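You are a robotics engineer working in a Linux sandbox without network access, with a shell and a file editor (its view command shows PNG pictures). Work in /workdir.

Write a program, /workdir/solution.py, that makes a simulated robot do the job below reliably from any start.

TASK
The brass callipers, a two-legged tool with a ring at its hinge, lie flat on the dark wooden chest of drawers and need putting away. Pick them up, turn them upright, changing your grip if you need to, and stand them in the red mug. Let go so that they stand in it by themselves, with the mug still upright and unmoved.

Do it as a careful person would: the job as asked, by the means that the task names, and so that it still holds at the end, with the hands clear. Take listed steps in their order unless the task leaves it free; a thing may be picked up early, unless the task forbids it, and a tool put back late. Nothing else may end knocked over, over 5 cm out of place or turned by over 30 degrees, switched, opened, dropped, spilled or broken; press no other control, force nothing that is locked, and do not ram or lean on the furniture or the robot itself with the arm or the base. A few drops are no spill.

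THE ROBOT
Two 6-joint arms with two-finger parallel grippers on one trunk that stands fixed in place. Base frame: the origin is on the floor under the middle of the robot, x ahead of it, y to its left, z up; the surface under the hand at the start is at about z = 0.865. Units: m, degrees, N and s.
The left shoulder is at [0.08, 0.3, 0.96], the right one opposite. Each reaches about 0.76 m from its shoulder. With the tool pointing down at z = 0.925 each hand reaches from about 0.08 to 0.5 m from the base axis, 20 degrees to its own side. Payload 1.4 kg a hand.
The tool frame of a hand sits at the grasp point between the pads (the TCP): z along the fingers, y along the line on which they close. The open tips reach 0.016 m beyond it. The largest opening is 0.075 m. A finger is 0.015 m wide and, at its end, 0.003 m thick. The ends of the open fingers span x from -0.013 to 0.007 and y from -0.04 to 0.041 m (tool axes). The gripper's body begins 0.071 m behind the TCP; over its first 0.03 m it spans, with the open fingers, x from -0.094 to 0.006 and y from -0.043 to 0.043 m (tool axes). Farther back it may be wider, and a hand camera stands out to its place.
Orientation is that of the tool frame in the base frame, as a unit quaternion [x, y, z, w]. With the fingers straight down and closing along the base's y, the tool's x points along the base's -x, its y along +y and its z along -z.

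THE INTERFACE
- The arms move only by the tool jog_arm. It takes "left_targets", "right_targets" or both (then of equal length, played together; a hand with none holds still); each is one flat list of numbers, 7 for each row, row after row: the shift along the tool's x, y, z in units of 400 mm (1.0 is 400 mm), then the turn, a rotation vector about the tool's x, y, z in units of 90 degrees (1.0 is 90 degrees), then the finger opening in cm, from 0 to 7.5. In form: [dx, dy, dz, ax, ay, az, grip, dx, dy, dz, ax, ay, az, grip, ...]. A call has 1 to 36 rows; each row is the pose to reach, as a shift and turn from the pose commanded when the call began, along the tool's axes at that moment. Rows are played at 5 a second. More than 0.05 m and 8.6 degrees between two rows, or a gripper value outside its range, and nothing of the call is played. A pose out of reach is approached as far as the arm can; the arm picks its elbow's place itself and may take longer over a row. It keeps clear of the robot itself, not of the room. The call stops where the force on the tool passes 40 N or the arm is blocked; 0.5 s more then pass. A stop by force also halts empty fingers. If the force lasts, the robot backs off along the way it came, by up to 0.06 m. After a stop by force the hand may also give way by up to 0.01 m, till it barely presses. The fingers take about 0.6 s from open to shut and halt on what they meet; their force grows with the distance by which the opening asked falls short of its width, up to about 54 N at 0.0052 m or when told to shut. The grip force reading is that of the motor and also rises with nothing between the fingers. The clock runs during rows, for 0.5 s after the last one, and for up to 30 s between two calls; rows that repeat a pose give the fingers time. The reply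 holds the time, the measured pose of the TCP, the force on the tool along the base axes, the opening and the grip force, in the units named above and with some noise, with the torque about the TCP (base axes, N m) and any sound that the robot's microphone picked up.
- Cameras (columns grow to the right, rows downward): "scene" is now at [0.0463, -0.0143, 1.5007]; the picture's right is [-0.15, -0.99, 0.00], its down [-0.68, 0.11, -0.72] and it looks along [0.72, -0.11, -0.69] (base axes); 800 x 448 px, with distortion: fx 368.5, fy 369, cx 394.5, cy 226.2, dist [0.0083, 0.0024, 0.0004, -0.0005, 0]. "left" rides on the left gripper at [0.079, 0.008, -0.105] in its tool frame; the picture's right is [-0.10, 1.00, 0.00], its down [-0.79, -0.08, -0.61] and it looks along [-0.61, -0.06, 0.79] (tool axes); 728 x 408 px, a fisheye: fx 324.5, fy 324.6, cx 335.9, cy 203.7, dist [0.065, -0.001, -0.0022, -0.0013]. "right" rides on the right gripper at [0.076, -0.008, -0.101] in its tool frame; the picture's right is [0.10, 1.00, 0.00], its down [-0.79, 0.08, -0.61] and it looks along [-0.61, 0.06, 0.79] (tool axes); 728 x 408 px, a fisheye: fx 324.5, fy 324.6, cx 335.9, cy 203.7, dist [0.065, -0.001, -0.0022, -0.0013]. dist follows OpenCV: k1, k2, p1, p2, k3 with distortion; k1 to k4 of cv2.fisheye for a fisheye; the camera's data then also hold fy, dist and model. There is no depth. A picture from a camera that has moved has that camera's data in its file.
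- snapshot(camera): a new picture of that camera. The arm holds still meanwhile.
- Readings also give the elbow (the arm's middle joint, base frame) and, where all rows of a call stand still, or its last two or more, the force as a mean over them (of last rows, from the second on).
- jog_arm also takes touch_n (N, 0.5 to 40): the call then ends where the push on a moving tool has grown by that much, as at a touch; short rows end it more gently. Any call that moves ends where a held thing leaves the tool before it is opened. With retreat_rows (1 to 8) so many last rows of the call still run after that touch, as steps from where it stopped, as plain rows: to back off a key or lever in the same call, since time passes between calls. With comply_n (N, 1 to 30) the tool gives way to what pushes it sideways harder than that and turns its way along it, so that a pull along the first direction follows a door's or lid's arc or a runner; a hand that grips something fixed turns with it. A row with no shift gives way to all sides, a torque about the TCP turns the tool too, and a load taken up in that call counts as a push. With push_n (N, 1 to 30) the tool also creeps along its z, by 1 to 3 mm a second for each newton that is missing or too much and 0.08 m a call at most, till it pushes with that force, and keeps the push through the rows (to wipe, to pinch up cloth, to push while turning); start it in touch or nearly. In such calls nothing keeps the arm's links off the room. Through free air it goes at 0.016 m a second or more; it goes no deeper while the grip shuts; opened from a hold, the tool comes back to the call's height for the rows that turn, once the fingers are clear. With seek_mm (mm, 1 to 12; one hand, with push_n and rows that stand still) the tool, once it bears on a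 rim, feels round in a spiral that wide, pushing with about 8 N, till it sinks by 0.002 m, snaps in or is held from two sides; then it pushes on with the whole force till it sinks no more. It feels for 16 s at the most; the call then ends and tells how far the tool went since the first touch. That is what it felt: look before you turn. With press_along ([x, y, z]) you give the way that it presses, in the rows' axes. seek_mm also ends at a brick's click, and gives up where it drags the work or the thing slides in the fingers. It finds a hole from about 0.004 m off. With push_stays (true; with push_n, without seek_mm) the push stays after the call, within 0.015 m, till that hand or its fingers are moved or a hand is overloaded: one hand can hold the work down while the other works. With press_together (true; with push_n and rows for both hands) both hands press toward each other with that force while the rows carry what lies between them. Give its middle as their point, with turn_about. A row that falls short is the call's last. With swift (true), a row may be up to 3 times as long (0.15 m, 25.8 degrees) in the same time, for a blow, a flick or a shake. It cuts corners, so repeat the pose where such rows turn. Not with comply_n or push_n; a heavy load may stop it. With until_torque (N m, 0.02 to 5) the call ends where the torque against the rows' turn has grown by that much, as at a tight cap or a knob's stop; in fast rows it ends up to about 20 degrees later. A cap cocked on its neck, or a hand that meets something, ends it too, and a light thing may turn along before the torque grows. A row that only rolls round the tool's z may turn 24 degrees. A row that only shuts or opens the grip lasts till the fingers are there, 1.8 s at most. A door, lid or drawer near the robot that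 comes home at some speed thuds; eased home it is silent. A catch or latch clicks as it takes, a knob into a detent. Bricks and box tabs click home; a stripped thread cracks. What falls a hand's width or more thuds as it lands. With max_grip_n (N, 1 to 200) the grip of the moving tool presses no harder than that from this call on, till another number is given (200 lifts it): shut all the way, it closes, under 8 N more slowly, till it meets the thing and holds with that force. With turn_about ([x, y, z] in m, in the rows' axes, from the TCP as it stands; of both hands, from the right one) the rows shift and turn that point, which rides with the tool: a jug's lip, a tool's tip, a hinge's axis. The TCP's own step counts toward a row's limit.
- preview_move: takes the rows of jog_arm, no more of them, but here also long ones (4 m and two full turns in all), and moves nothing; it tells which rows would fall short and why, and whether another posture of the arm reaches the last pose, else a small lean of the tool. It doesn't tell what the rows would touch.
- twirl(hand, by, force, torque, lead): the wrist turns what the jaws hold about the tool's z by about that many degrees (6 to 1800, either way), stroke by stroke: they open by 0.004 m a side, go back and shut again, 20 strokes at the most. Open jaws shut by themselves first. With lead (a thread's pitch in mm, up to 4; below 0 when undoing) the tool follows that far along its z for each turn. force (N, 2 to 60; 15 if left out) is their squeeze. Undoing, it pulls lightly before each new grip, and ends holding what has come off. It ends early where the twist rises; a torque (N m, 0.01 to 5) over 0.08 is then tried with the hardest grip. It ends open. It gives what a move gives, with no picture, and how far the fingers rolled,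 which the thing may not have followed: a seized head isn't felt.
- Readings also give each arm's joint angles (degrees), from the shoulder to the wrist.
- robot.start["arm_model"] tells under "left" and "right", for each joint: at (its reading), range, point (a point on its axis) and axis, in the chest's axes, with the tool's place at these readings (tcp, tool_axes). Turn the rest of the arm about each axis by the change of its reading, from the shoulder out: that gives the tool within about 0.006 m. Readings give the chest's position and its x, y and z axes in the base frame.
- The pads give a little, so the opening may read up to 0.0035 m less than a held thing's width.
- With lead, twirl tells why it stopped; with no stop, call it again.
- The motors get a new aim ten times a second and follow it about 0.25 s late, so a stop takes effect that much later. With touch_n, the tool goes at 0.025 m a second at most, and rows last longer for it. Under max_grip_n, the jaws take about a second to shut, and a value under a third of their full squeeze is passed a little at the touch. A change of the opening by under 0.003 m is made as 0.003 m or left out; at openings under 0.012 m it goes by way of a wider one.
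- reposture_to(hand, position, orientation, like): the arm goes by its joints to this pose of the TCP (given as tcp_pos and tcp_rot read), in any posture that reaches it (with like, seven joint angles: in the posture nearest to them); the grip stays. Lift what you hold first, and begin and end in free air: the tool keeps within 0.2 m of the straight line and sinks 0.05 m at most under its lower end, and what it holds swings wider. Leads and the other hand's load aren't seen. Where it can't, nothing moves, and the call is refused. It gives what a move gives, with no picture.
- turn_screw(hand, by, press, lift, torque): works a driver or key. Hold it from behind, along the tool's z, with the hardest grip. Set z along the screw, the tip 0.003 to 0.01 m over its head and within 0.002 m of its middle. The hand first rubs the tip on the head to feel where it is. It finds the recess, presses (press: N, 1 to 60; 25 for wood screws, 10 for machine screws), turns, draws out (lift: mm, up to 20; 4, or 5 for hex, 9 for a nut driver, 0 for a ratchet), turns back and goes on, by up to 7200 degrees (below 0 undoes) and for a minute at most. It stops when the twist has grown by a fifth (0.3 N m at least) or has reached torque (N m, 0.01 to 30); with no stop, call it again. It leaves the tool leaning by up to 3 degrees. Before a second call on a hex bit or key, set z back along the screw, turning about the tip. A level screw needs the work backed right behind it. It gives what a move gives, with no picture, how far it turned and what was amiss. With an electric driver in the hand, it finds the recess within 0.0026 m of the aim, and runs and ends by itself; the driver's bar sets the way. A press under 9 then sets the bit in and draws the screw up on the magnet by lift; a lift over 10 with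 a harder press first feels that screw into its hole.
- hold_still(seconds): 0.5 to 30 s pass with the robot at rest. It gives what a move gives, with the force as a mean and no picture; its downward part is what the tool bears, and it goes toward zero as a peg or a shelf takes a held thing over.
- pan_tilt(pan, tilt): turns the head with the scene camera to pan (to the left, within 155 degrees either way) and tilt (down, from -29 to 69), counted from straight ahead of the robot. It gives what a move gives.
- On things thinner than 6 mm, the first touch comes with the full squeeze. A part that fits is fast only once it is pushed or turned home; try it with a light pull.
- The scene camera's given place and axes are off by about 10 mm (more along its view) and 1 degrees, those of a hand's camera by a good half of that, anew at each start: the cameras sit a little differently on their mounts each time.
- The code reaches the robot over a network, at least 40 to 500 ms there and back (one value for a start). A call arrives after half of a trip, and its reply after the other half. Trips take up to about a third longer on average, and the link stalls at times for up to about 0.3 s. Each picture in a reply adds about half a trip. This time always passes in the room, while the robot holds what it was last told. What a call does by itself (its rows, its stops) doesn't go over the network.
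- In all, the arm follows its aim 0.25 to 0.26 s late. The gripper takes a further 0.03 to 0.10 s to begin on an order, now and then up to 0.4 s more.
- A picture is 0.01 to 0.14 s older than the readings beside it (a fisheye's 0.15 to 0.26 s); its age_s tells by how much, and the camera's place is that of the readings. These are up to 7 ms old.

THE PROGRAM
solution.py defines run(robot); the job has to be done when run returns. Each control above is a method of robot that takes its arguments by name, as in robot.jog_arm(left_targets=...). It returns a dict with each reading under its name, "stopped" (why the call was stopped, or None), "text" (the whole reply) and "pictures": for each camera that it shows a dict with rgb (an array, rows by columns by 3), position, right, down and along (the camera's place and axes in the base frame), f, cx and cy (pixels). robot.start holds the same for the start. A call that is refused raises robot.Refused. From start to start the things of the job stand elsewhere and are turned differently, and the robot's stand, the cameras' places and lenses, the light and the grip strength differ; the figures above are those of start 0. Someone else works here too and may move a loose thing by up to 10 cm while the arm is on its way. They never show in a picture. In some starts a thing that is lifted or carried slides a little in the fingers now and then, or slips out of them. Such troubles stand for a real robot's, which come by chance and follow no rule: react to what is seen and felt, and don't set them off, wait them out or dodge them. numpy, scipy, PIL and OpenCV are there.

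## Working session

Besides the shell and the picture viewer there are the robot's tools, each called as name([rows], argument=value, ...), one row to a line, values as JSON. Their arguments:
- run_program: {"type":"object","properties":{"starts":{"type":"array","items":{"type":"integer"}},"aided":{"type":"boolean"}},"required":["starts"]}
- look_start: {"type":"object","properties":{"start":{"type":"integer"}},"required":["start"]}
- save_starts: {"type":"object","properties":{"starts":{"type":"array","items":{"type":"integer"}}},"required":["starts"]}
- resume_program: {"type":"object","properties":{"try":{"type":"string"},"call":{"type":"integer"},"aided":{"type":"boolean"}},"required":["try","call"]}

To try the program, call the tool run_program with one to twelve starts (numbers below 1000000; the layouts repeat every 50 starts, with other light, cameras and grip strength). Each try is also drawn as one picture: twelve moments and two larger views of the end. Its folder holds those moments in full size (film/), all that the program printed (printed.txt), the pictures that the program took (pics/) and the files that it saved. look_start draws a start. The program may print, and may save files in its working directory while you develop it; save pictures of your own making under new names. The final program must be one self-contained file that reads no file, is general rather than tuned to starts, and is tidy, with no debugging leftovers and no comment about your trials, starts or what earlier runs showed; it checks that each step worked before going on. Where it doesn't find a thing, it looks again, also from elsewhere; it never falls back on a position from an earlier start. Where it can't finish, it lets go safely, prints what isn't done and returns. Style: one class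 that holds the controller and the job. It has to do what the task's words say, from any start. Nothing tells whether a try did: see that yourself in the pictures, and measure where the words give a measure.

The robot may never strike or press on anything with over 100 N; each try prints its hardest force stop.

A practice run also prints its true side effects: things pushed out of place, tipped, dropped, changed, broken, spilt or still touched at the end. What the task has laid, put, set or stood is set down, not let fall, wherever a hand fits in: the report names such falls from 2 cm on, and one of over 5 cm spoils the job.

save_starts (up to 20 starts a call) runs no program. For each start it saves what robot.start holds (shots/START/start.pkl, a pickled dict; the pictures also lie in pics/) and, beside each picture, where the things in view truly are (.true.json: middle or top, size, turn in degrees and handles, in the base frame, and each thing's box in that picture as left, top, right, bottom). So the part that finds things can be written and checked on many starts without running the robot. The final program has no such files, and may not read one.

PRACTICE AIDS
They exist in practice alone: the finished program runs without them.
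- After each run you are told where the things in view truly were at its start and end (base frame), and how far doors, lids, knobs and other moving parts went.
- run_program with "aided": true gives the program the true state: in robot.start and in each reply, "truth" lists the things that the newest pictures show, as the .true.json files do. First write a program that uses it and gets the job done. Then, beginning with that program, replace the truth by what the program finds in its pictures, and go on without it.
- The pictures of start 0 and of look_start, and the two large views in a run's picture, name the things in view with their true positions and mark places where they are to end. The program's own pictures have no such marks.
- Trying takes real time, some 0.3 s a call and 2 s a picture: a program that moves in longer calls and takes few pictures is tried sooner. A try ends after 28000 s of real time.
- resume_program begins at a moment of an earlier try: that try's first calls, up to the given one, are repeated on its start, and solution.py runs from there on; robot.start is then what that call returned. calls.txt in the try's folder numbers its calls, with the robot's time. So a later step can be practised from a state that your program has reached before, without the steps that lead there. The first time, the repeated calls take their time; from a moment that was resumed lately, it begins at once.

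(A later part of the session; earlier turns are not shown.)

View /workdir/dev/z1.png

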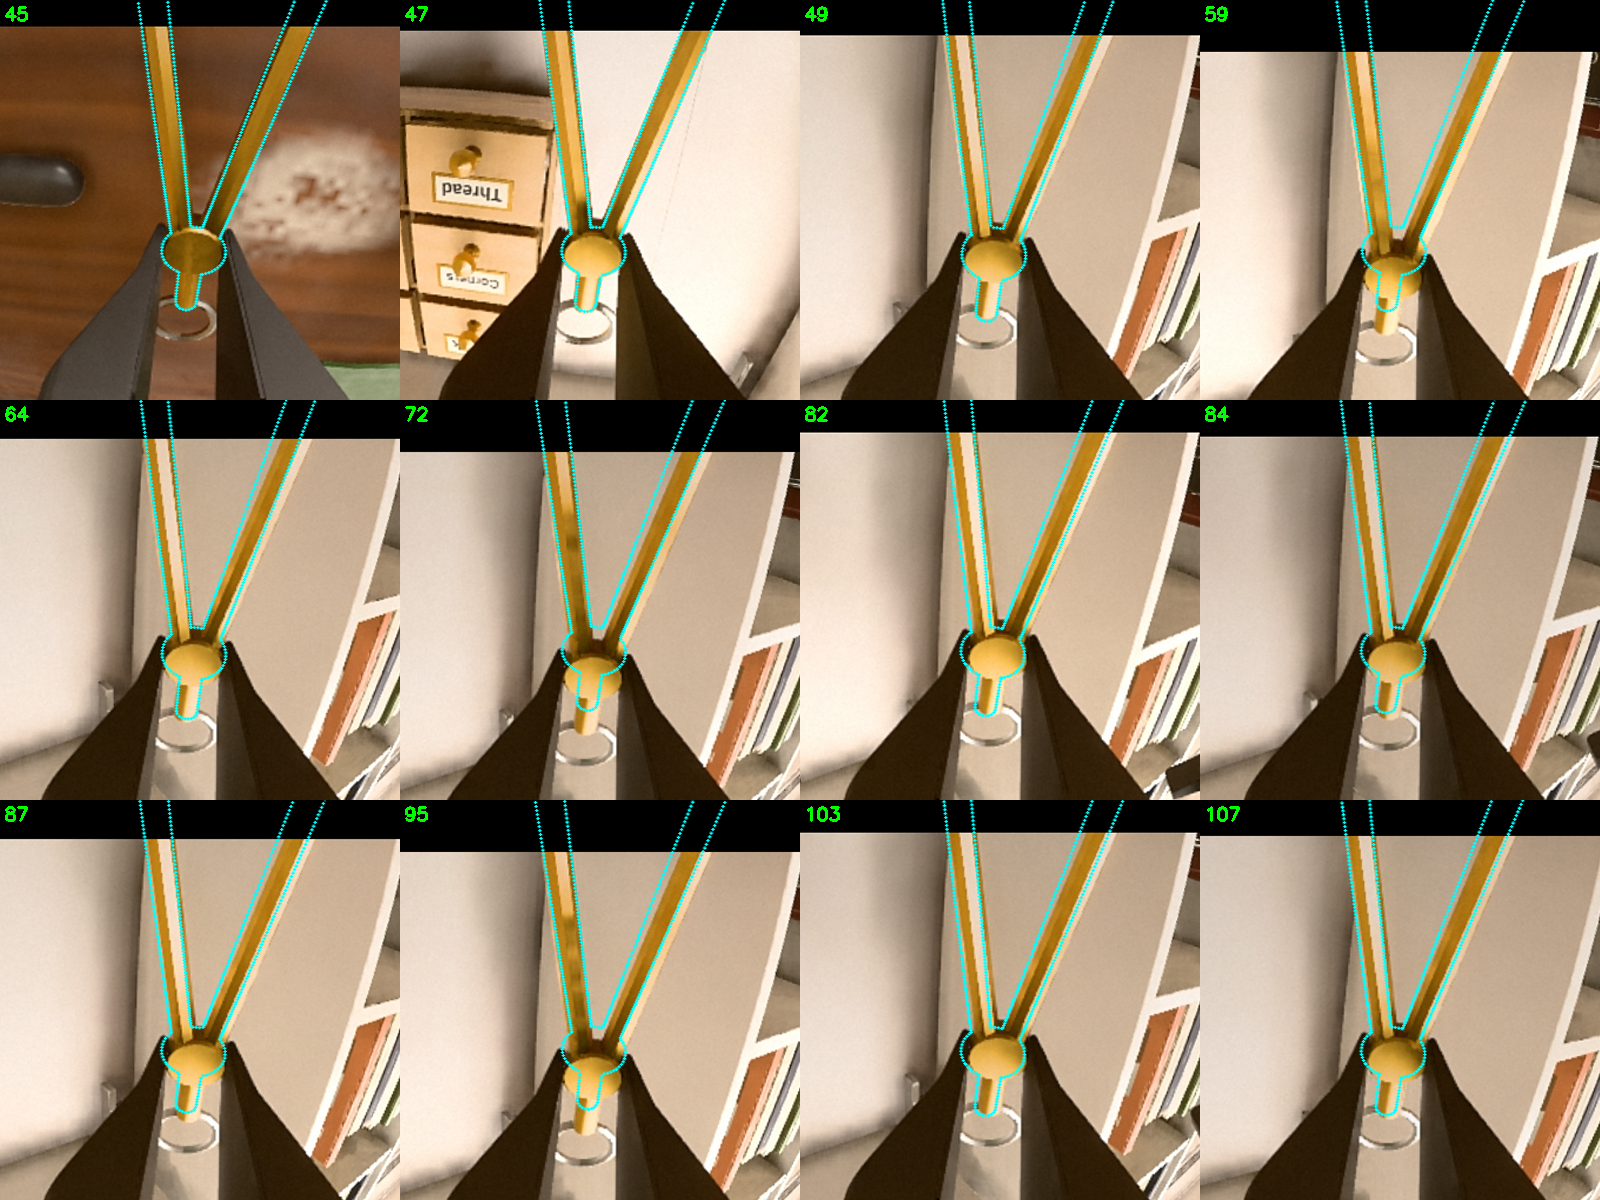

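View /workdir/dev/z.png

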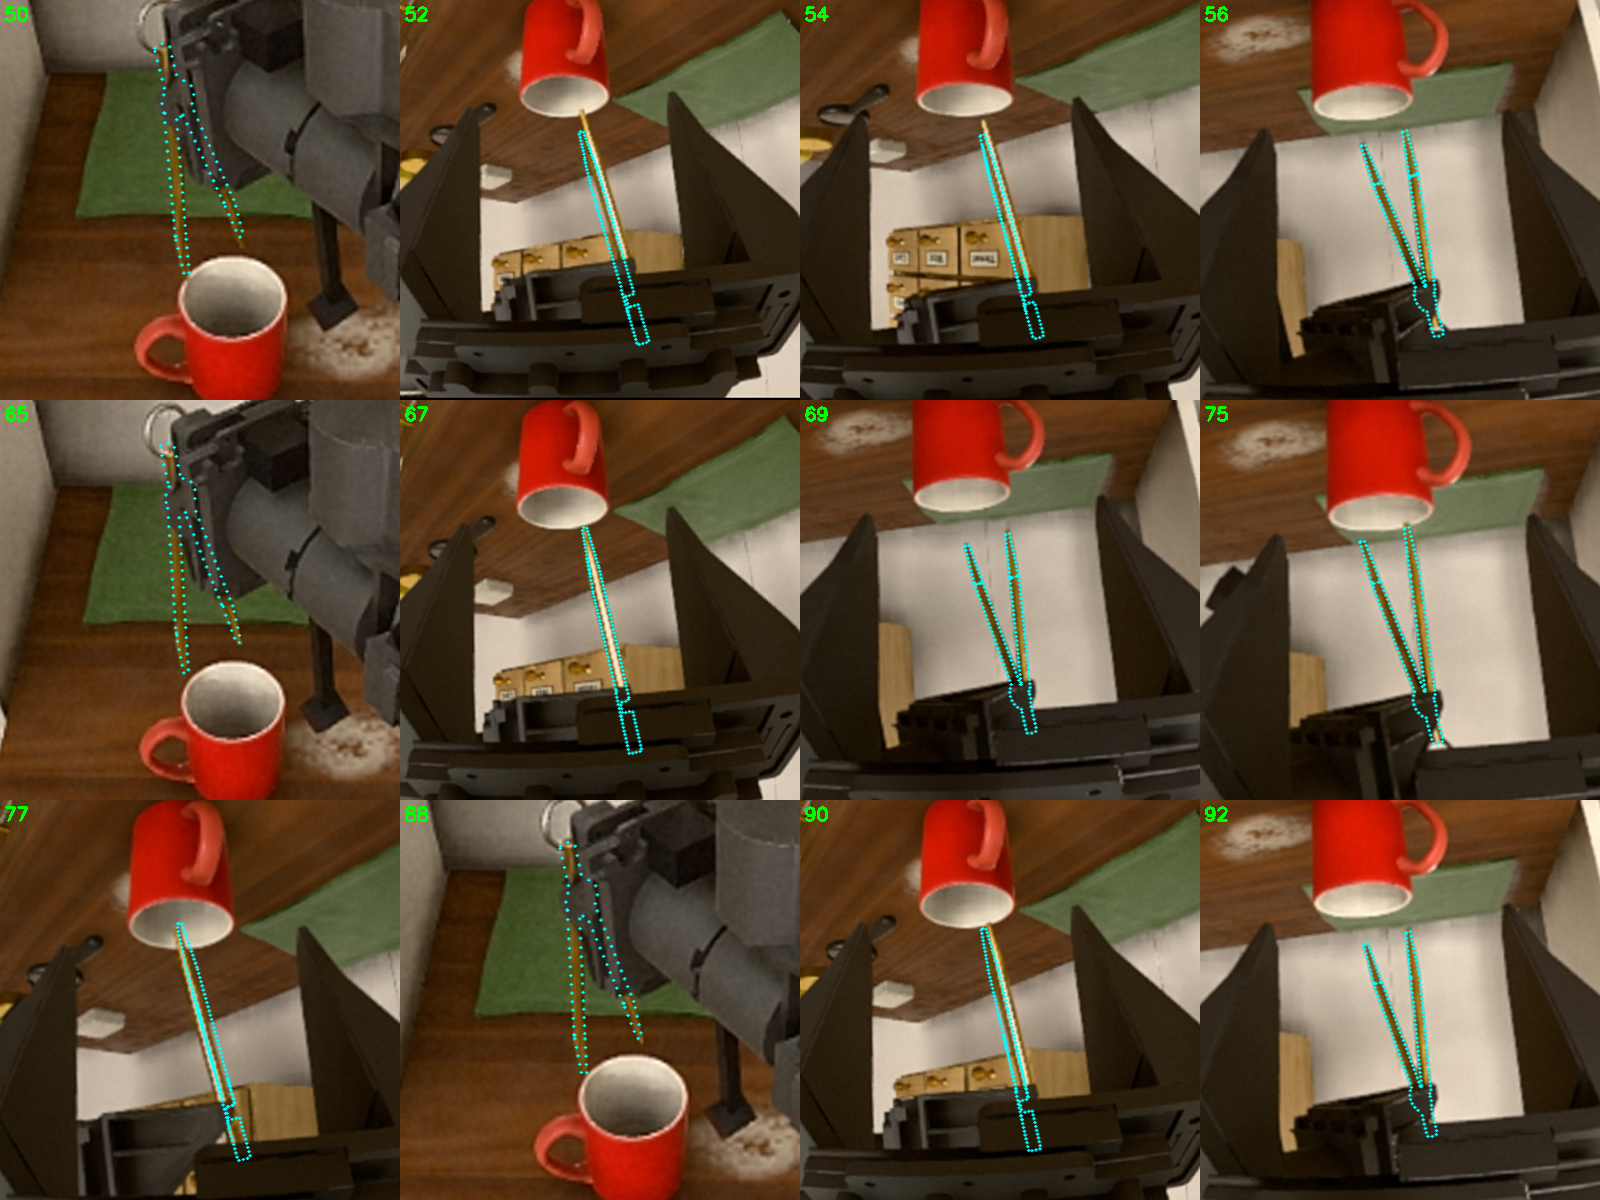

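```bash
cd /workdir; cat dev/acc.py; cat dev/own.py
```

```text
import sys,glob,pickle; sys.path.insert(0,'/workdir/dev')
from v2 import *
for d in sorted(glob.glob(f'/workdir/runs/{sys.argv[1]}*')):
    try: K=pickle.load(open(d+'/keep.pkl','rb'))
    except Exception: continue
    print(d)
    for tag,x in K:
        if tag=='snap': last=x
        if tag=='fit' and x[5] is not None:
            cam,vp,vr,P,R,mug=x; t={q['name']:q for q in last['truth']}
            c=t.get('brass map callipers'); m=t.get('red mug')
            if not c or not m: continue
            e=(P-0.0345*R[:,0]-mug)-(np.array(c['centre'])-np.r_[m['top'][:2],TOP])
            ray=unit(P-0.0345*R[:,0]-vp); ac=unit(np.cross(ray,UP)); dn=np.cross(ray,ac)
            st=last['state']; h='right' if st['right_finger_gap']<0.03 else 'left'
            tp=np.array(st[h+'_tcp_pos']); tr=Rotation.from_quat(st[h+'_tcp_rot']).as_matrix()
            hinge=np.array(c['centre'])+0.0345*R[:,0]
            print(' ',last['n'],cam[:5],'err',np.round(e*1000,1),'across/down/ray',np.round(np.array([e@ac,e@dn,e@ray])*1000,1),'tilt %.1f'%np.degrees(np.arccos(R[2,0])),c['tilt'],'true hinge in tool',np.round((hinge-tp)@tr*1000,1),'z',round((hinge-tp)[2]*1000,1))
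import sys,glob,pickle,time; sys.path.insert(0,'/workdir/dev')
from v2 import *
ims=[]
for d in sorted(glob.glob(f'/workdir/runs/{sys.argv[1]}*')):
    K=pickle.load(open(d+'/keep.pkl','rb')); print(d); wood=None; load=None
    for tag,x in K:
        if tag=='snap':
            last=x
            if x['camera']=='right':
                v=view_of(x['picture']); w=wood_colour(v); wood=wood if w is None else w
                st=x['state']; tp=np.array(st['right_tcp_pos']); tr=Rotation.from_quat(st['right_tcp_rot']).as_matrix()
                if tp[2]<0.89:
                    tilt=np.degrees(np.arccos(-tr[2,2])); r=orient(0,tilt); load=(np.array([0,0,0.011]),r.T)
        if tag=='fit' and x[5] is None:
            v['pos']=x[1]; m=colour_maps(v,wood); t0=time.time()
            P,R,sh=find_gripped(v,m['brass'],tp+tr@load[0],tr@load[1])
            print(' ',last['n'],'tilt %.0f'%tilt,np.round(((P-tp)@tr-load[0])*1000,1),np.round(rotation_vector(tr.T@R@load[1].T),1),'%.2f'%sh,'%.1fs'%(time.time()-t0))
            ims.append(draw(v,[CALLIPERS],P,R,P-0.02*R[:,0],170,320))
ims=ims[::2][:10]
while len(ims)%5: ims.append(ims[0]*0)
cv2.imwrite('/workdir/dev/z.png',np.vstack([np.hstack(ims[i:i+5]) for i in range(0,len(ims),5)])[...,::-1])
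```

```bash
cd /workdir; cat dev/build.sh; wc -l dev/src/*; cat dev/src/a_head.py
```

```text
#!/bin/bash
cd /workdir
if [ "$1" = final ]; then cat dev/src/a_head.py dev/src/b_job.py | grep -v '# DEV$' > solution.py
else cat dev/src/a_head.py dev/src/b_job.py dev/src/c_dev.py > solution.py; fi
python3 -m py_compile solution.py && wc -l solution.py
  410 dev/src/a_head.py
  888 dev/src/b_job.py
   42 dev/src/c_dev.py
 1340 total
"""Stand the brass callipers, ring up, in the red mug.

The callipers are carried by their hinge, taken from above so that the legs hang down once the
hand is level.  Where the hinge is beyond such a grip they are first drawn nearer by the legs.
Things are found by fitting their outlines to the pictures.
"""
from collections import namedtuple
from contextlib import suppress
from itertools import product

import cv2
import numpy as np
from scipy import ndimage
from scipy.spatial.transform import Rotation

TOP = 0.865                       # height of the chest's top
UP = np.array([0.0, 0.0, 1.0])
SIDE = {'left': 1, 'right': -1}
OTHER = {'left': 'right', 'right': 'left'}
SHOULDER = {hand: np.array([0.06, 0.3 * side, 0.96]) for hand, side in SIDE.items()}
HAND_EYE = np.array([0.079, 0.0, -0.105])     # a hand's camera in its tool frame
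WRIST = np.array([-0.044, 0.0, -0.1665])      # and its wrist


# ------------------------------------------------------------------------------------ geometry

def turn(axis, degrees):
    """Rotation matrices about one base axis, for a number or an array of angles."""
    angle = np.radians(np.asarray(degrees, float))
    vector = angle.reshape(-1, 1) * np.eye(3)['xyz'.index(axis)]
    return Rotation.from_rotvec(vector).as_matrix().reshape(angle.shape + (3, 3))


def orient(yaw, tilt):
    """Tool axes with the fingers tilted from straight down toward the heading yaw."""
    return turn('z', yaw) @ turn('y', -np.asarray(tilt, float)) @ np.diag([-1.0, 1.0, -1.0])


def rotation(vector):
    return Rotation.from_rotvec(vector, degrees=True).as_matrix()


def rotation_vector(matrix):
    return Rotation.from_matrix(matrix).as_rotvec(degrees=True)


def carry(points, pos, rot):
    """Points of a body in the base frame, for one pose of it or for an array of poses."""
    return np.asarray(points) @ np.swapaxes(rot, -1, -2) + np.asarray(pos)[..., None, :]


def carry_balls(balls, pos, rot):
    return np.c_[carry(balls[:, :3], pos, rot), balls[:, 3]]


def unit(vector):
    return vector / np.linalg.norm(vector, axis=-1, keepdims=True)


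def heading(vector):
    return np.degrees(np.arctan2(vector[..., 1], vector[..., 0]))


def wrap(degrees):
    return (degrees + 180) % 360 - 180


def circle(centre, radius, axis, count=32):
    angle = np.linspace(0, 2 * np.pi, count, endpoint=False)[:, None]
    first, second = np.roll(np.eye(3), -'xyz'.index(axis), 0)[1:]
    return np.asarray(centre) + radius * (np.cos(angle) * first + np.sin(angle) * second)


def joint_margin(hand, pos, rot):
    """Degrees that the tightest joint has left at these tool poses; negative out of reach."""
    wrist = pos + rot @ WRIST - SHOULDER[hand]
    x, y, z = np.moveaxis(turn('z', -heading(wrist)) @ rot, -1, 0)
    pitch = np.arctan2(z[..., 0], z[..., 2]) % (2 * np.pi)
    out = np.hypot(wrist[..., 0], wrist[..., 1]) - 0.02 - 0.074 * np.sin(pitch)
    rise = wrist[..., 2] - 0.074 * np.cos(pitch)
    upper, lower = 0.264, 0.2523
    cosine = (out ** 2 + rise ** 2 - upper ** 2 - lower ** 2) / (2 * upper * lower)
    bend = np.arccos(np.clip(cosine, -1, 1))
    shoulder = np.arctan2(out, rise) - np.arctan2(lower * np.sin(bend), upper + lower * cosine)
    nod = np.degrees(pitch - shoulder - bend) - 13.76
    across = np.stack([np.cos(pitch), 0 * pitch, -np.sin(pitch)], -1)
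    roll = np.degrees(np.arctan2((y * across).sum(-1), (x * across).sum(-1)))
    swing = np.degrees(np.arcsin(np.clip(z[..., 1], -1, 1)))
    return np.min([np.degrees(bend) - 10, 155 - np.degrees(bend), 88 - abs(nod),
                   80 - abs(swing), 118 - abs(roll)], 0)


# -------------------------------------------------------------------------------------- shapes
# A shape is a list of convex parts, each given by points.  The callipers' frame sits in the
# hinge, x toward the ring and z across their flat; the mug's sits under its middle.

LEG_LENGTH = 0.1295
HINGE_RADIUS = 0.0112
LEG = [(-0.004, 0.0048, 0.0036), (-0.0965, 0.0213, 0.0036), (-LEG_LENGTH, 0.0248, 0.0018)]
CALLIPERS = [np.vstack([circle([x, side * y, 0], r, 'x', 12) for x, y, r in LEG[i:i + 2]])
             for side in (1, -1) for i in (0, 1)]
CALLIPERS += [np.vstack([circle([0, 0, z], HINGE_RADIUS, 'z') for z in (0.003, 0.004)]),
              np.vstack([circle([x, 0, 0], 0.0043, 'x', 12) for x in (0.005, 0.0325)])]
TIPS = np.array([-LEG_LENGTH, 0, 0])
BALANCE = np.array([-0.035, 0, 0])
CALLIPERS_BALLS = np.array([(x, side * y, 0, r) for side in (1, -1) for x, y, r in (
    (0.043, 0, 0.016), (0.02, 0, 0.006), (0, 0, 0.011), (-0.03, 0.009, 0.004),
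    (-0.06, 0.015, 0.004), (-0.095, 0.021, 0.004), (-LEG_LENGTH, 0.025, 0.002))])
LYING_HEIGHT = TOP + 0.005

MUG_RADIUS, MUG_HEIGHT, MUG_DEPTH = 0.039, 0.095, 0.088
MUG_RIM = [circle([0, 0, MUG_HEIGHT], MUG_RADIUS, 'z', 48)]
MUG_WALL = [np.vstack([circle([0, 0, 0], MUG_RADIUS - 0.004, 'z', 48),
                       circle([0, 0, 0.005], MUG_RADIUS, 'z', 48), MUG_RIM[0]])]


def finger_ends(gap):
    """The last 30 mm of both fingers, in the tool frame."""
    sections = [(0.016, 0.003, 0.004, 0.0026), (0.0145, -0.0054, 0.0066, 0.0026),
                (0.006, -0.0138, 0.0066, 0.004), (-0.016, -0.0285, 0.0066, 0.0086)]
    return [np.array([[x, side * (gap / 2 + y), z] for z, back, front, thick in sections
                      for x in (back, front) for y in (0, thick)]) for side in (1, -1)]


def hand_balls(gap):
    """Balls (x, y, z, radius) that cover a hand and its camera; the fingertips come first."""
    fingers = [(x, side * (gap / 2 + y), z, r) for x, y, z, r in (
        (0, 0.002, 0.009, 0.007), (-0.008, 0.004, -0.014, 0.015), (-0.016, 0.006, -0.048, 0.024))
        for side in (1, -1)]
    body = [(-0.02, 0.03, -0.085, 0.026), (-0.02, -0.03, -0.085, 0.026), (-0.044, 0, -0.11, 0.05),
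            (-0.044, 0, -0.17, 0.05), (0.04, 0, -0.115, 0.015), (0.087, 0, -0.113, 0.022)]
    return np.array(fingers + body)


# -------------------------------------------------------------------------------------- vision

def view_of(picture):
    """A picture with its camera as arrays."""
    axes = np.array([picture['right'], picture['down'], picture['along']], float).T
    left, _, right = np.linalg.svd(axes)
    return {'rgb': picture['rgb'].astype(np.float32), 'rot': left @ right,
            'pos': np.array(picture['position'], float),
            'focal': np.array([picture['f'], picture.get('fy', picture['f'])]),
            'centre': np.array([picture['cx'], picture['cy']]),
            'dist': list(picture.get('dist', [])) + [0.0] * 5,
            'fisheye': picture.get('model') == 'fisheye'}


def project(view, points):
    x, y, z = np.moveaxis((points - view['pos']) @ view['rot'], -1, 0)
    k = view['dist']
    if view['fisheye']:
        radius = np.hypot(x, y) + 1e-12
        angle = np.arctan2(radius, z)
        gain = angle * np.polyval([k[3], k[2], k[1], k[0], 1], np.minimum(angle, 1.4) ** 2) / radius
        u, v = x * gain, y * gain
    else:
        x, y = x / np.maximum(z, 1e-3), y / np.maximum(z, 1e-3)
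        square = x * x + y * y
        gain = np.polyval([k[4], k[1], k[0], 1], np.minimum(square, 3))
        u = x * gain + 2 * k[2] * x * y + k[3] * (square + 2 * x * x)
        v = y * gain + 2 * k[3] * x * y + k[2] * (square + 2 * y * y)
    return np.stack([u, v], -1) * view['focal'] + view['centre']


def sample(image, pixels, outside=0.0):
    if image.ndim == 3:
        return np.stack([sample(plane, pixels, outside) for plane in np.moveaxis(image, -1, 0)], -1)
    return ndimage.map_coordinates(image, [pixels[..., 1], pixels[..., 0]], order=1, cval=outside)


def plane_grid(xs, ys, z):
    x, y = np.meshgrid(xs, ys, indexing='ij')
    return np.stack([x, y, np.full_like(x, z)], -1)


def wood_colour(view):
    """The middle colour of the brown that the camera sees on the work top, or None."""
    grid = plane_grid(np.arange(0.40, 0.70, 0.005), np.arange(-0.40, 0.25, 0.005), TOP)
    colours = sample(view['rgb'], project(view, grid)).reshape(-1, 3)
    r, g, b = colours.T
    brown = (r - b > 0.4 * r + 5) & (g - b > 0.15 * (r - b)) & (g - b < 0.63 * (r - b))
    return np.median(colours[brown], 0) if brown.sum() > 300 else None


def colour_maps(view, wood):
    """How much each pixel looks like brass, red or white glaze, a finger or clutter, 0 to 1."""
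    r, g, b = np.moveaxis(cv2.GaussianBlur(view['rgb'], (0, 0), 0.6), -1, 0)
    yellow = g - b - (r - b) * (wood[1] - wood[2]) / (wood[0] - wood[2])
    brass = np.minimum(yellow, 2 * (r - g)) / (r + g + 60) / 0.09
    red = np.minimum(-yellow / (r + 40) / 0.2, (r - g) / (r + 20) / 0.5)
    white = (np.minimum(g, b) - wood[2]) / (1.5 * wood[0])
    tint = (np.maximum(r, g) - b) / (wood[0] - wood[2])
    finger = np.minimum(1.15 - tint / 0.8, 1.7 - g / wood[0])
    clutter = np.maximum(np.minimum(1.5 - tint / 0.5, 2 - g / wood[1]),
                         abs(yellow) / (r + g + 60) / 0.12)
    maps = {'brass': brass, 'red': red, 'white': white, 'finger': finger, 'clutter': clutter}
    return {name: np.clip(image, 0, 1).astype(np.float32) for name, image in maps.items()}


def silhouette(view, parts, pos, rot, spacing=3.0):
    """Points round a shape as the camera sees it, and their outward normals in the picture."""
    eye = (view['pos'] - pos) @ rot
    middle = np.vstack(parts).mean(0) - eye
    ahead = unit(middle)
    right = unit(np.cross(ahead, [0.31, 0.52, 0.79]))
    frame = np.stack([right, np.cross(ahead, right), ahead], -1)

    def flatten(points):
        local = (points - eye) @ frame
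        return (local[:, :2] / local[:, 2:] * view['focal'][0]).astype(np.float32)

    hulls = [part[cv2.convexHull(flatten(part), returnPoints=False)[:, 0]] for part in parts]
    flats = [flatten(hull) for hull in hulls]
    points, tangents = [], []
    for hull, flat in zip(hulls, flats):
        edges = np.roll(hull, -1, 0) - hull
        ends = np.r_[0, np.cumsum(np.linalg.norm(np.roll(flat, -1, 0) - flat, axis=1))]
        where = np.interp(np.arange(0.5, ends[-1], spacing), ends, np.arange(len(ends)))
        index = where.astype(int) % len(hull)
        along = hull[index] + edges[index] * (where % 1)[:, None]
        keep = [all(cv2.pointPolygonTest(other, p.tolist(), True) < 0.3 for other in flats
                    if other is not flat) for p in flatten(along)]
        points.append(along[keep])
        tangents.append(unit(edges[index][keep]))
    points, tangents = np.vstack(points), np.vstack(tangents)
    step = unit(project(view, carry(points + 1e-4 * tangents, pos, rot))
                - project(view, carry(points, pos, rot)))
    return points, np.stack([step[:, 1], -step[:, 0]], -1)


def fit_outline(view, layers, pos, rot, spread, reaches):
    """Move a shape till its outline lies on the edges of the pictures that go with it.

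    layers holds (image, parts) pairs, spread the expected error of the given pose (three
    shifts, three turns, base axes) and reaches how many pixels to search in each round.
    Gives the pose and, for each layer, the share of the outline that found its edge.
    """
    spread = np.asarray(spread, float)

    def place(x):
        return pos + x[:3] * spread[:3], rotation(x[3:6] * spread[3:]) @ rot

    x = np.zeros(7)               # the pose's change, then how far blur moves all edges out
    for reach in reaches:
        offsets = np.arange(-reach - 1, reach + 1.1, 0.25)
        rows, misses, strengths = [], [], []
        for image, parts in layers:
            points, normals = silhouette(view, parts, *place(x))
            pixels = project(view, carry(points, *place(x)))
            lines = pixels[:, None] + normals[:, None] * offsets[:, None]
            profile = sample(image, lines, np.nan)
            drop = np.nan_to_num(profile[:, :-8] - profile[:, 8:])
            drop = ndimage.gaussian_filter1d(drop, 1.5, axis=1)
            best = np.argmax(drop * np.exp(-0.5 * (offsets[4:-4] / reach) ** 2), 1)
            misses.append(offsets[4:-4][best] - 0.5 * x[6])
            strengths.append(np.clip((drop.max(1) - 0.08) / 0.15, 0, 1))
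            moved = [project(view, carry(points, *place(x + 0.01 * e))) for e in np.eye(7)[:6]]
            rows.append(np.c_[((moved - pixels) * normals).sum(-1).T * 100, np.full(len(best), 0.5)])
        slope, miss, strength = np.vstack(rows), np.hstack(misses), np.hstack(strengths)
        step = np.zeros(7)
        for scale in np.linspace(reach, max(0.7, reach / 4), 5):
            weight = strength / (1 + ((miss - slope @ step) / scale) ** 2) ** 2 / 2
            step = np.linalg.solve(slope.T * weight @ slope + np.eye(7), slope.T * weight @ miss - x)
        x += step
    shares = [np.mean(s * (abs(m - r @ step) < 1.5)) for r, m, s in zip(rows, misses, strengths)]
    return *place(x), shares


def search_callipers(view, brass, xs, ys, yaws, step=0.002):
    """The best match of callipers lying with the hinge within xs and ys: score, place, heading."""
    pad = 0.15
    grid = plane_grid(np.arange(xs[0] - pad, xs[1] + pad, step),
                      np.arange(ys[0] - pad, ys[1] + pad, step), LYING_HEIGHT)
    flat = cv2.GaussianBlur(sample(brass, project(view, grid)), (0, 0), 1.0)
    border = int(pad / step)
    hinges = np.argwhere(cv2.blur(flat, (5, 5))[border:-border, border:-border] > 0.25) + border
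    along = np.linspace(-0.045, -0.122, 12)
    spine = np.interp(-along, [-x for x, _, _ in LEG], [y for _, y, _ in LEG])
    lines = [np.c_[along, spine], np.c_[along, -spine]]
    lines.append(np.c_[np.linspace(-0.008, 0.025, 12), np.zeros(12)])
    flanks = np.array([0.011, 0.011, 0.018])[:, None, None] * [0, 1]
    probes = np.array([lines, lines + flanks, lines - flanks])
    best = (0.0, None, None)
    for yaw in yaws if len(hinges) else []:
        shifts = np.rint(probes @ turn('z', yaw)[:2, :2].T / step).astype(int)
        cells = hinges[:, None, None, None] + shifts
        values = flat[cells[..., 0], cells[..., 1]]
        ridge = (values[:, 0] - values[:, 1:].max(1)).mean(-1)
        score = (ridge.min(-1) + ridge.mean(-1)) / 2
        if score.max() > best[0]:
            best = (score.max(), grid[tuple(hinges[score.argmax()])], yaw)
    return best


def search_mug(view, maps, places):
    """The best match of the mug standing at one of these places: score and place."""
    facing = turn('z', heading(view['pos'] - places))
    ring = circle([0, 0, 0], 1, 'z', 16)
    near = ring[ring[:, 0] > 0.3] * MUG_RADIUS
    wall = np.vstack([near + z * UP for z in (0.015, 0.045, 0.075)])
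    beside = [[0, side * (MUG_RADIUS + 0.012), z] for side in (1, -1) for z in (0.02, 0.05, 0.08)]
    mouth = ring * (MUG_RADIUS - 0.006) + MUG_HEIGHT * UP

    def mean(name, points):
        return sample(maps[name], project(view, carry(points, places, facing))).mean(-1)

    score = (mean('red', wall) - mean('red', beside) - mean('red', mouth)
             + np.minimum(mean('white', mouth), 0.5)) / 1.5
    return score.max(), places[score.argmax()]


def handle_headings(view, red, mug):
    """The headings in which the mug's handle may point: where it is seen, or else hidden."""
    headings = np.arange(0, 360, 10)
    bow = [[r, 0, z] for r, z in ((0.056, 0.081), (0.066, 0.073), (0.071, 0.058), (0.068, 0.042),
                                  (0.058, 0.028))]
    pixels = project(view, carry(bow, mug, turn('z', headings)))
    body = cv2.convexHull(project(view, MUG_WALL[0] + mug).astype(np.float32))
    open_to_view = np.array([[cv2.pointPolygonTest(body, p.tolist(), True) < -2 for p in row]
                             for row in pixels])
    seen = sample(ndimage.maximum_filter(red, 3), pixels)
    score = ((np.minimum(seen, 0.6) - 0.3) * open_to_view).sum(1)
    return headings[score > score.max() - 0.65]


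def front_edge(view):
    """Where the top ends toward the robot: a glint with the top drawer's dark gap below it."""
    xs = np.arange(0.22, 0.52, 0.001)
    scores = []
    for slope in np.arange(-0.048, 0.05, 0.006):
        grid = plane_grid(xs, np.arange(-0.2, 0.16, 0.004), TOP)
        grid[..., 0] += slope * grid[..., 1]
        light = np.log(sample(view['rgb'], project(view, grid), np.nan).sum(-1) + 10)
        ridge = np.nan_to_num(light[3:-3] - (light[:-6] + light[6:]) / 2)
        line = np.clip(ridge, -0.15, 0.15).mean(1)
        scores.append(line[14:] - ndimage.minimum_filter1d(line, 7)[:-14])
    score = max(scores, key=np.max)
    return xs[17:-3][score > 0.85 * score.max()].max() - 0.005


def shelf_corner(view, white, edge):
    """The near corner of the pale shelf that rises from the top's left end."""
    ys = np.arange(0.0, 0.5, 0.002)
    pale = sample(white, project(view, plane_grid(edge + np.arange(0.2, 0.42, 0.01), ys, TOP)), 1)
    stretch = ndimage.minimum_filter1d(np.median(pale, 0), 15, origin=-7)[:-15]
    return np.array([edge + 0.13, ys[np.argmax(stretch > 0.7 * stretch.max())] - 0.01])


def finger_offset(view, image, pos, rot, gap):
    """How far from their read place the camera shows its own fingers, or None."""
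    parts = finger_ends(gap)
    points, normals = silhouette(view, parts, pos, rot, 5)
    across, ahead = np.arange(-0.018, 0.0181, 0.002), np.arange(-0.024, 0.0241, 0.006)
    shifts = np.stack(np.meshgrid(across, across, ahead), -1).reshape(-1, 3) @ view['rot'].T
    pixels = project(view, carry(points, pos + shifts, rot))
    score = (sample(image, pixels - 3 * normals) - sample(image, pixels + 3 * normals)).mean(1)
    found, _, (share,) = fit_outline(view, [(image, parts)], pos + shifts[score.argmax()], rot,
                                     [0.01] * 3 + [0.5] * 3, (6, 4, 2))
    return found - pos if share > 0.45 else None


def match_callipers(view, brass, pos, rot, shown=LEG_LENGTH):
    """How well callipers in each of these poses match, from the ring to this far down the legs."""
    down = np.linspace(0.012, shown - 0.003, 14)
    spine = np.interp(down, [-x for x, _, _ in LEG], [y for _, y, _ in LEG])
    probes = np.vstack([np.c_[-down, spine], np.c_[-down, -spine], [[0.015, 0], [0.025, 0]]])
    points = carry(np.c_[probes, np.zeros(len(probes))], pos, rot)
    axis = rot[..., None, :, 0]
    aside = unit(np.cross(axis, points - view['pos'])) * 0.011

    def seen(where):
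        return sample(brass, project(view, where))

    score = (seen(points) - (seen(points + aside) + seen(points - aside)) / 2).mean(-1)
    if shown < LEG_LENGTH:
        return score
    ends = points[..., [13, 27], :]
    return score + 0.2 * (seen(ends) - seen(ends - 0.007 * axis)).mean(-1)


def find_held(view, brass, tips, axes):
    """The tips' place, the axes and the share of outline found, for callipers that hang about so."""
    span = np.arange(-0.03, 0.0301, 0.002)
    aside = unit(np.cross(tips - view['pos'], UP))
    shifts = (span[:, None, None] * aside + span[9:-9:2, None] * UP).reshape(-1, 3)
    turns = np.array([axes @ turn('y', pitch) @ turn('z', roll)
                      for pitch, roll in product((-6, -3, 0, 3, 6), repeat=2)])
    rot = np.repeat(turns, len(shifts), 0)
    pos = tips + np.tile(shifts, (len(turns), 1)) - rot @ TIPS
    best = match_callipers(view, brass, pos, rot).argmax()
    pos, rot, (share,) = fit_outline(view, [(brass, CALLIPERS)], pos[best], rot[best],
                                     [0.003] * 3 + [2] * 3, (4, 3, 2, 2))
    return pos + rot @ TIPS, rot, share


def find_gripped(view, brass, hinge, axes):
    """The hinge's place, the axes and the share of outline found, from the holding hand's camera.

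    The hinge stays between the fingertips, so its distance from the camera is kept.
    """
    hinge, axes = (hinge - view['pos']) @ view['rot'], view['rot'].T @ axes
    local = {**view, 'pos': np.zeros(3), 'rot': np.eye(3)}
    pitch, roll, down = (a.ravel() for a in np.meshgrid(
        np.arange(-44, 45, 4), np.arange(-24, 25, 3), np.arange(-0.021, 0.0091, 0.002)))
    pos, rot = hinge + down[:, None] * [0, 1, 0], axes @ turn('z', roll) @ turn('y', pitch)
    best = match_callipers(local, brass, pos, rot, 0.06).argmax()
    pos, rot, (share,) = fit_outline(local, [(brass, CALLIPERS)], pos[best], rot[best],
                                     [0.002, 0.002, 0.0001, 3, 0.5, 3], (12, 9, 6, 4, 2))
    return view['pos'] + view['rot'] @ pos, view['rot'] @ rot, share
```

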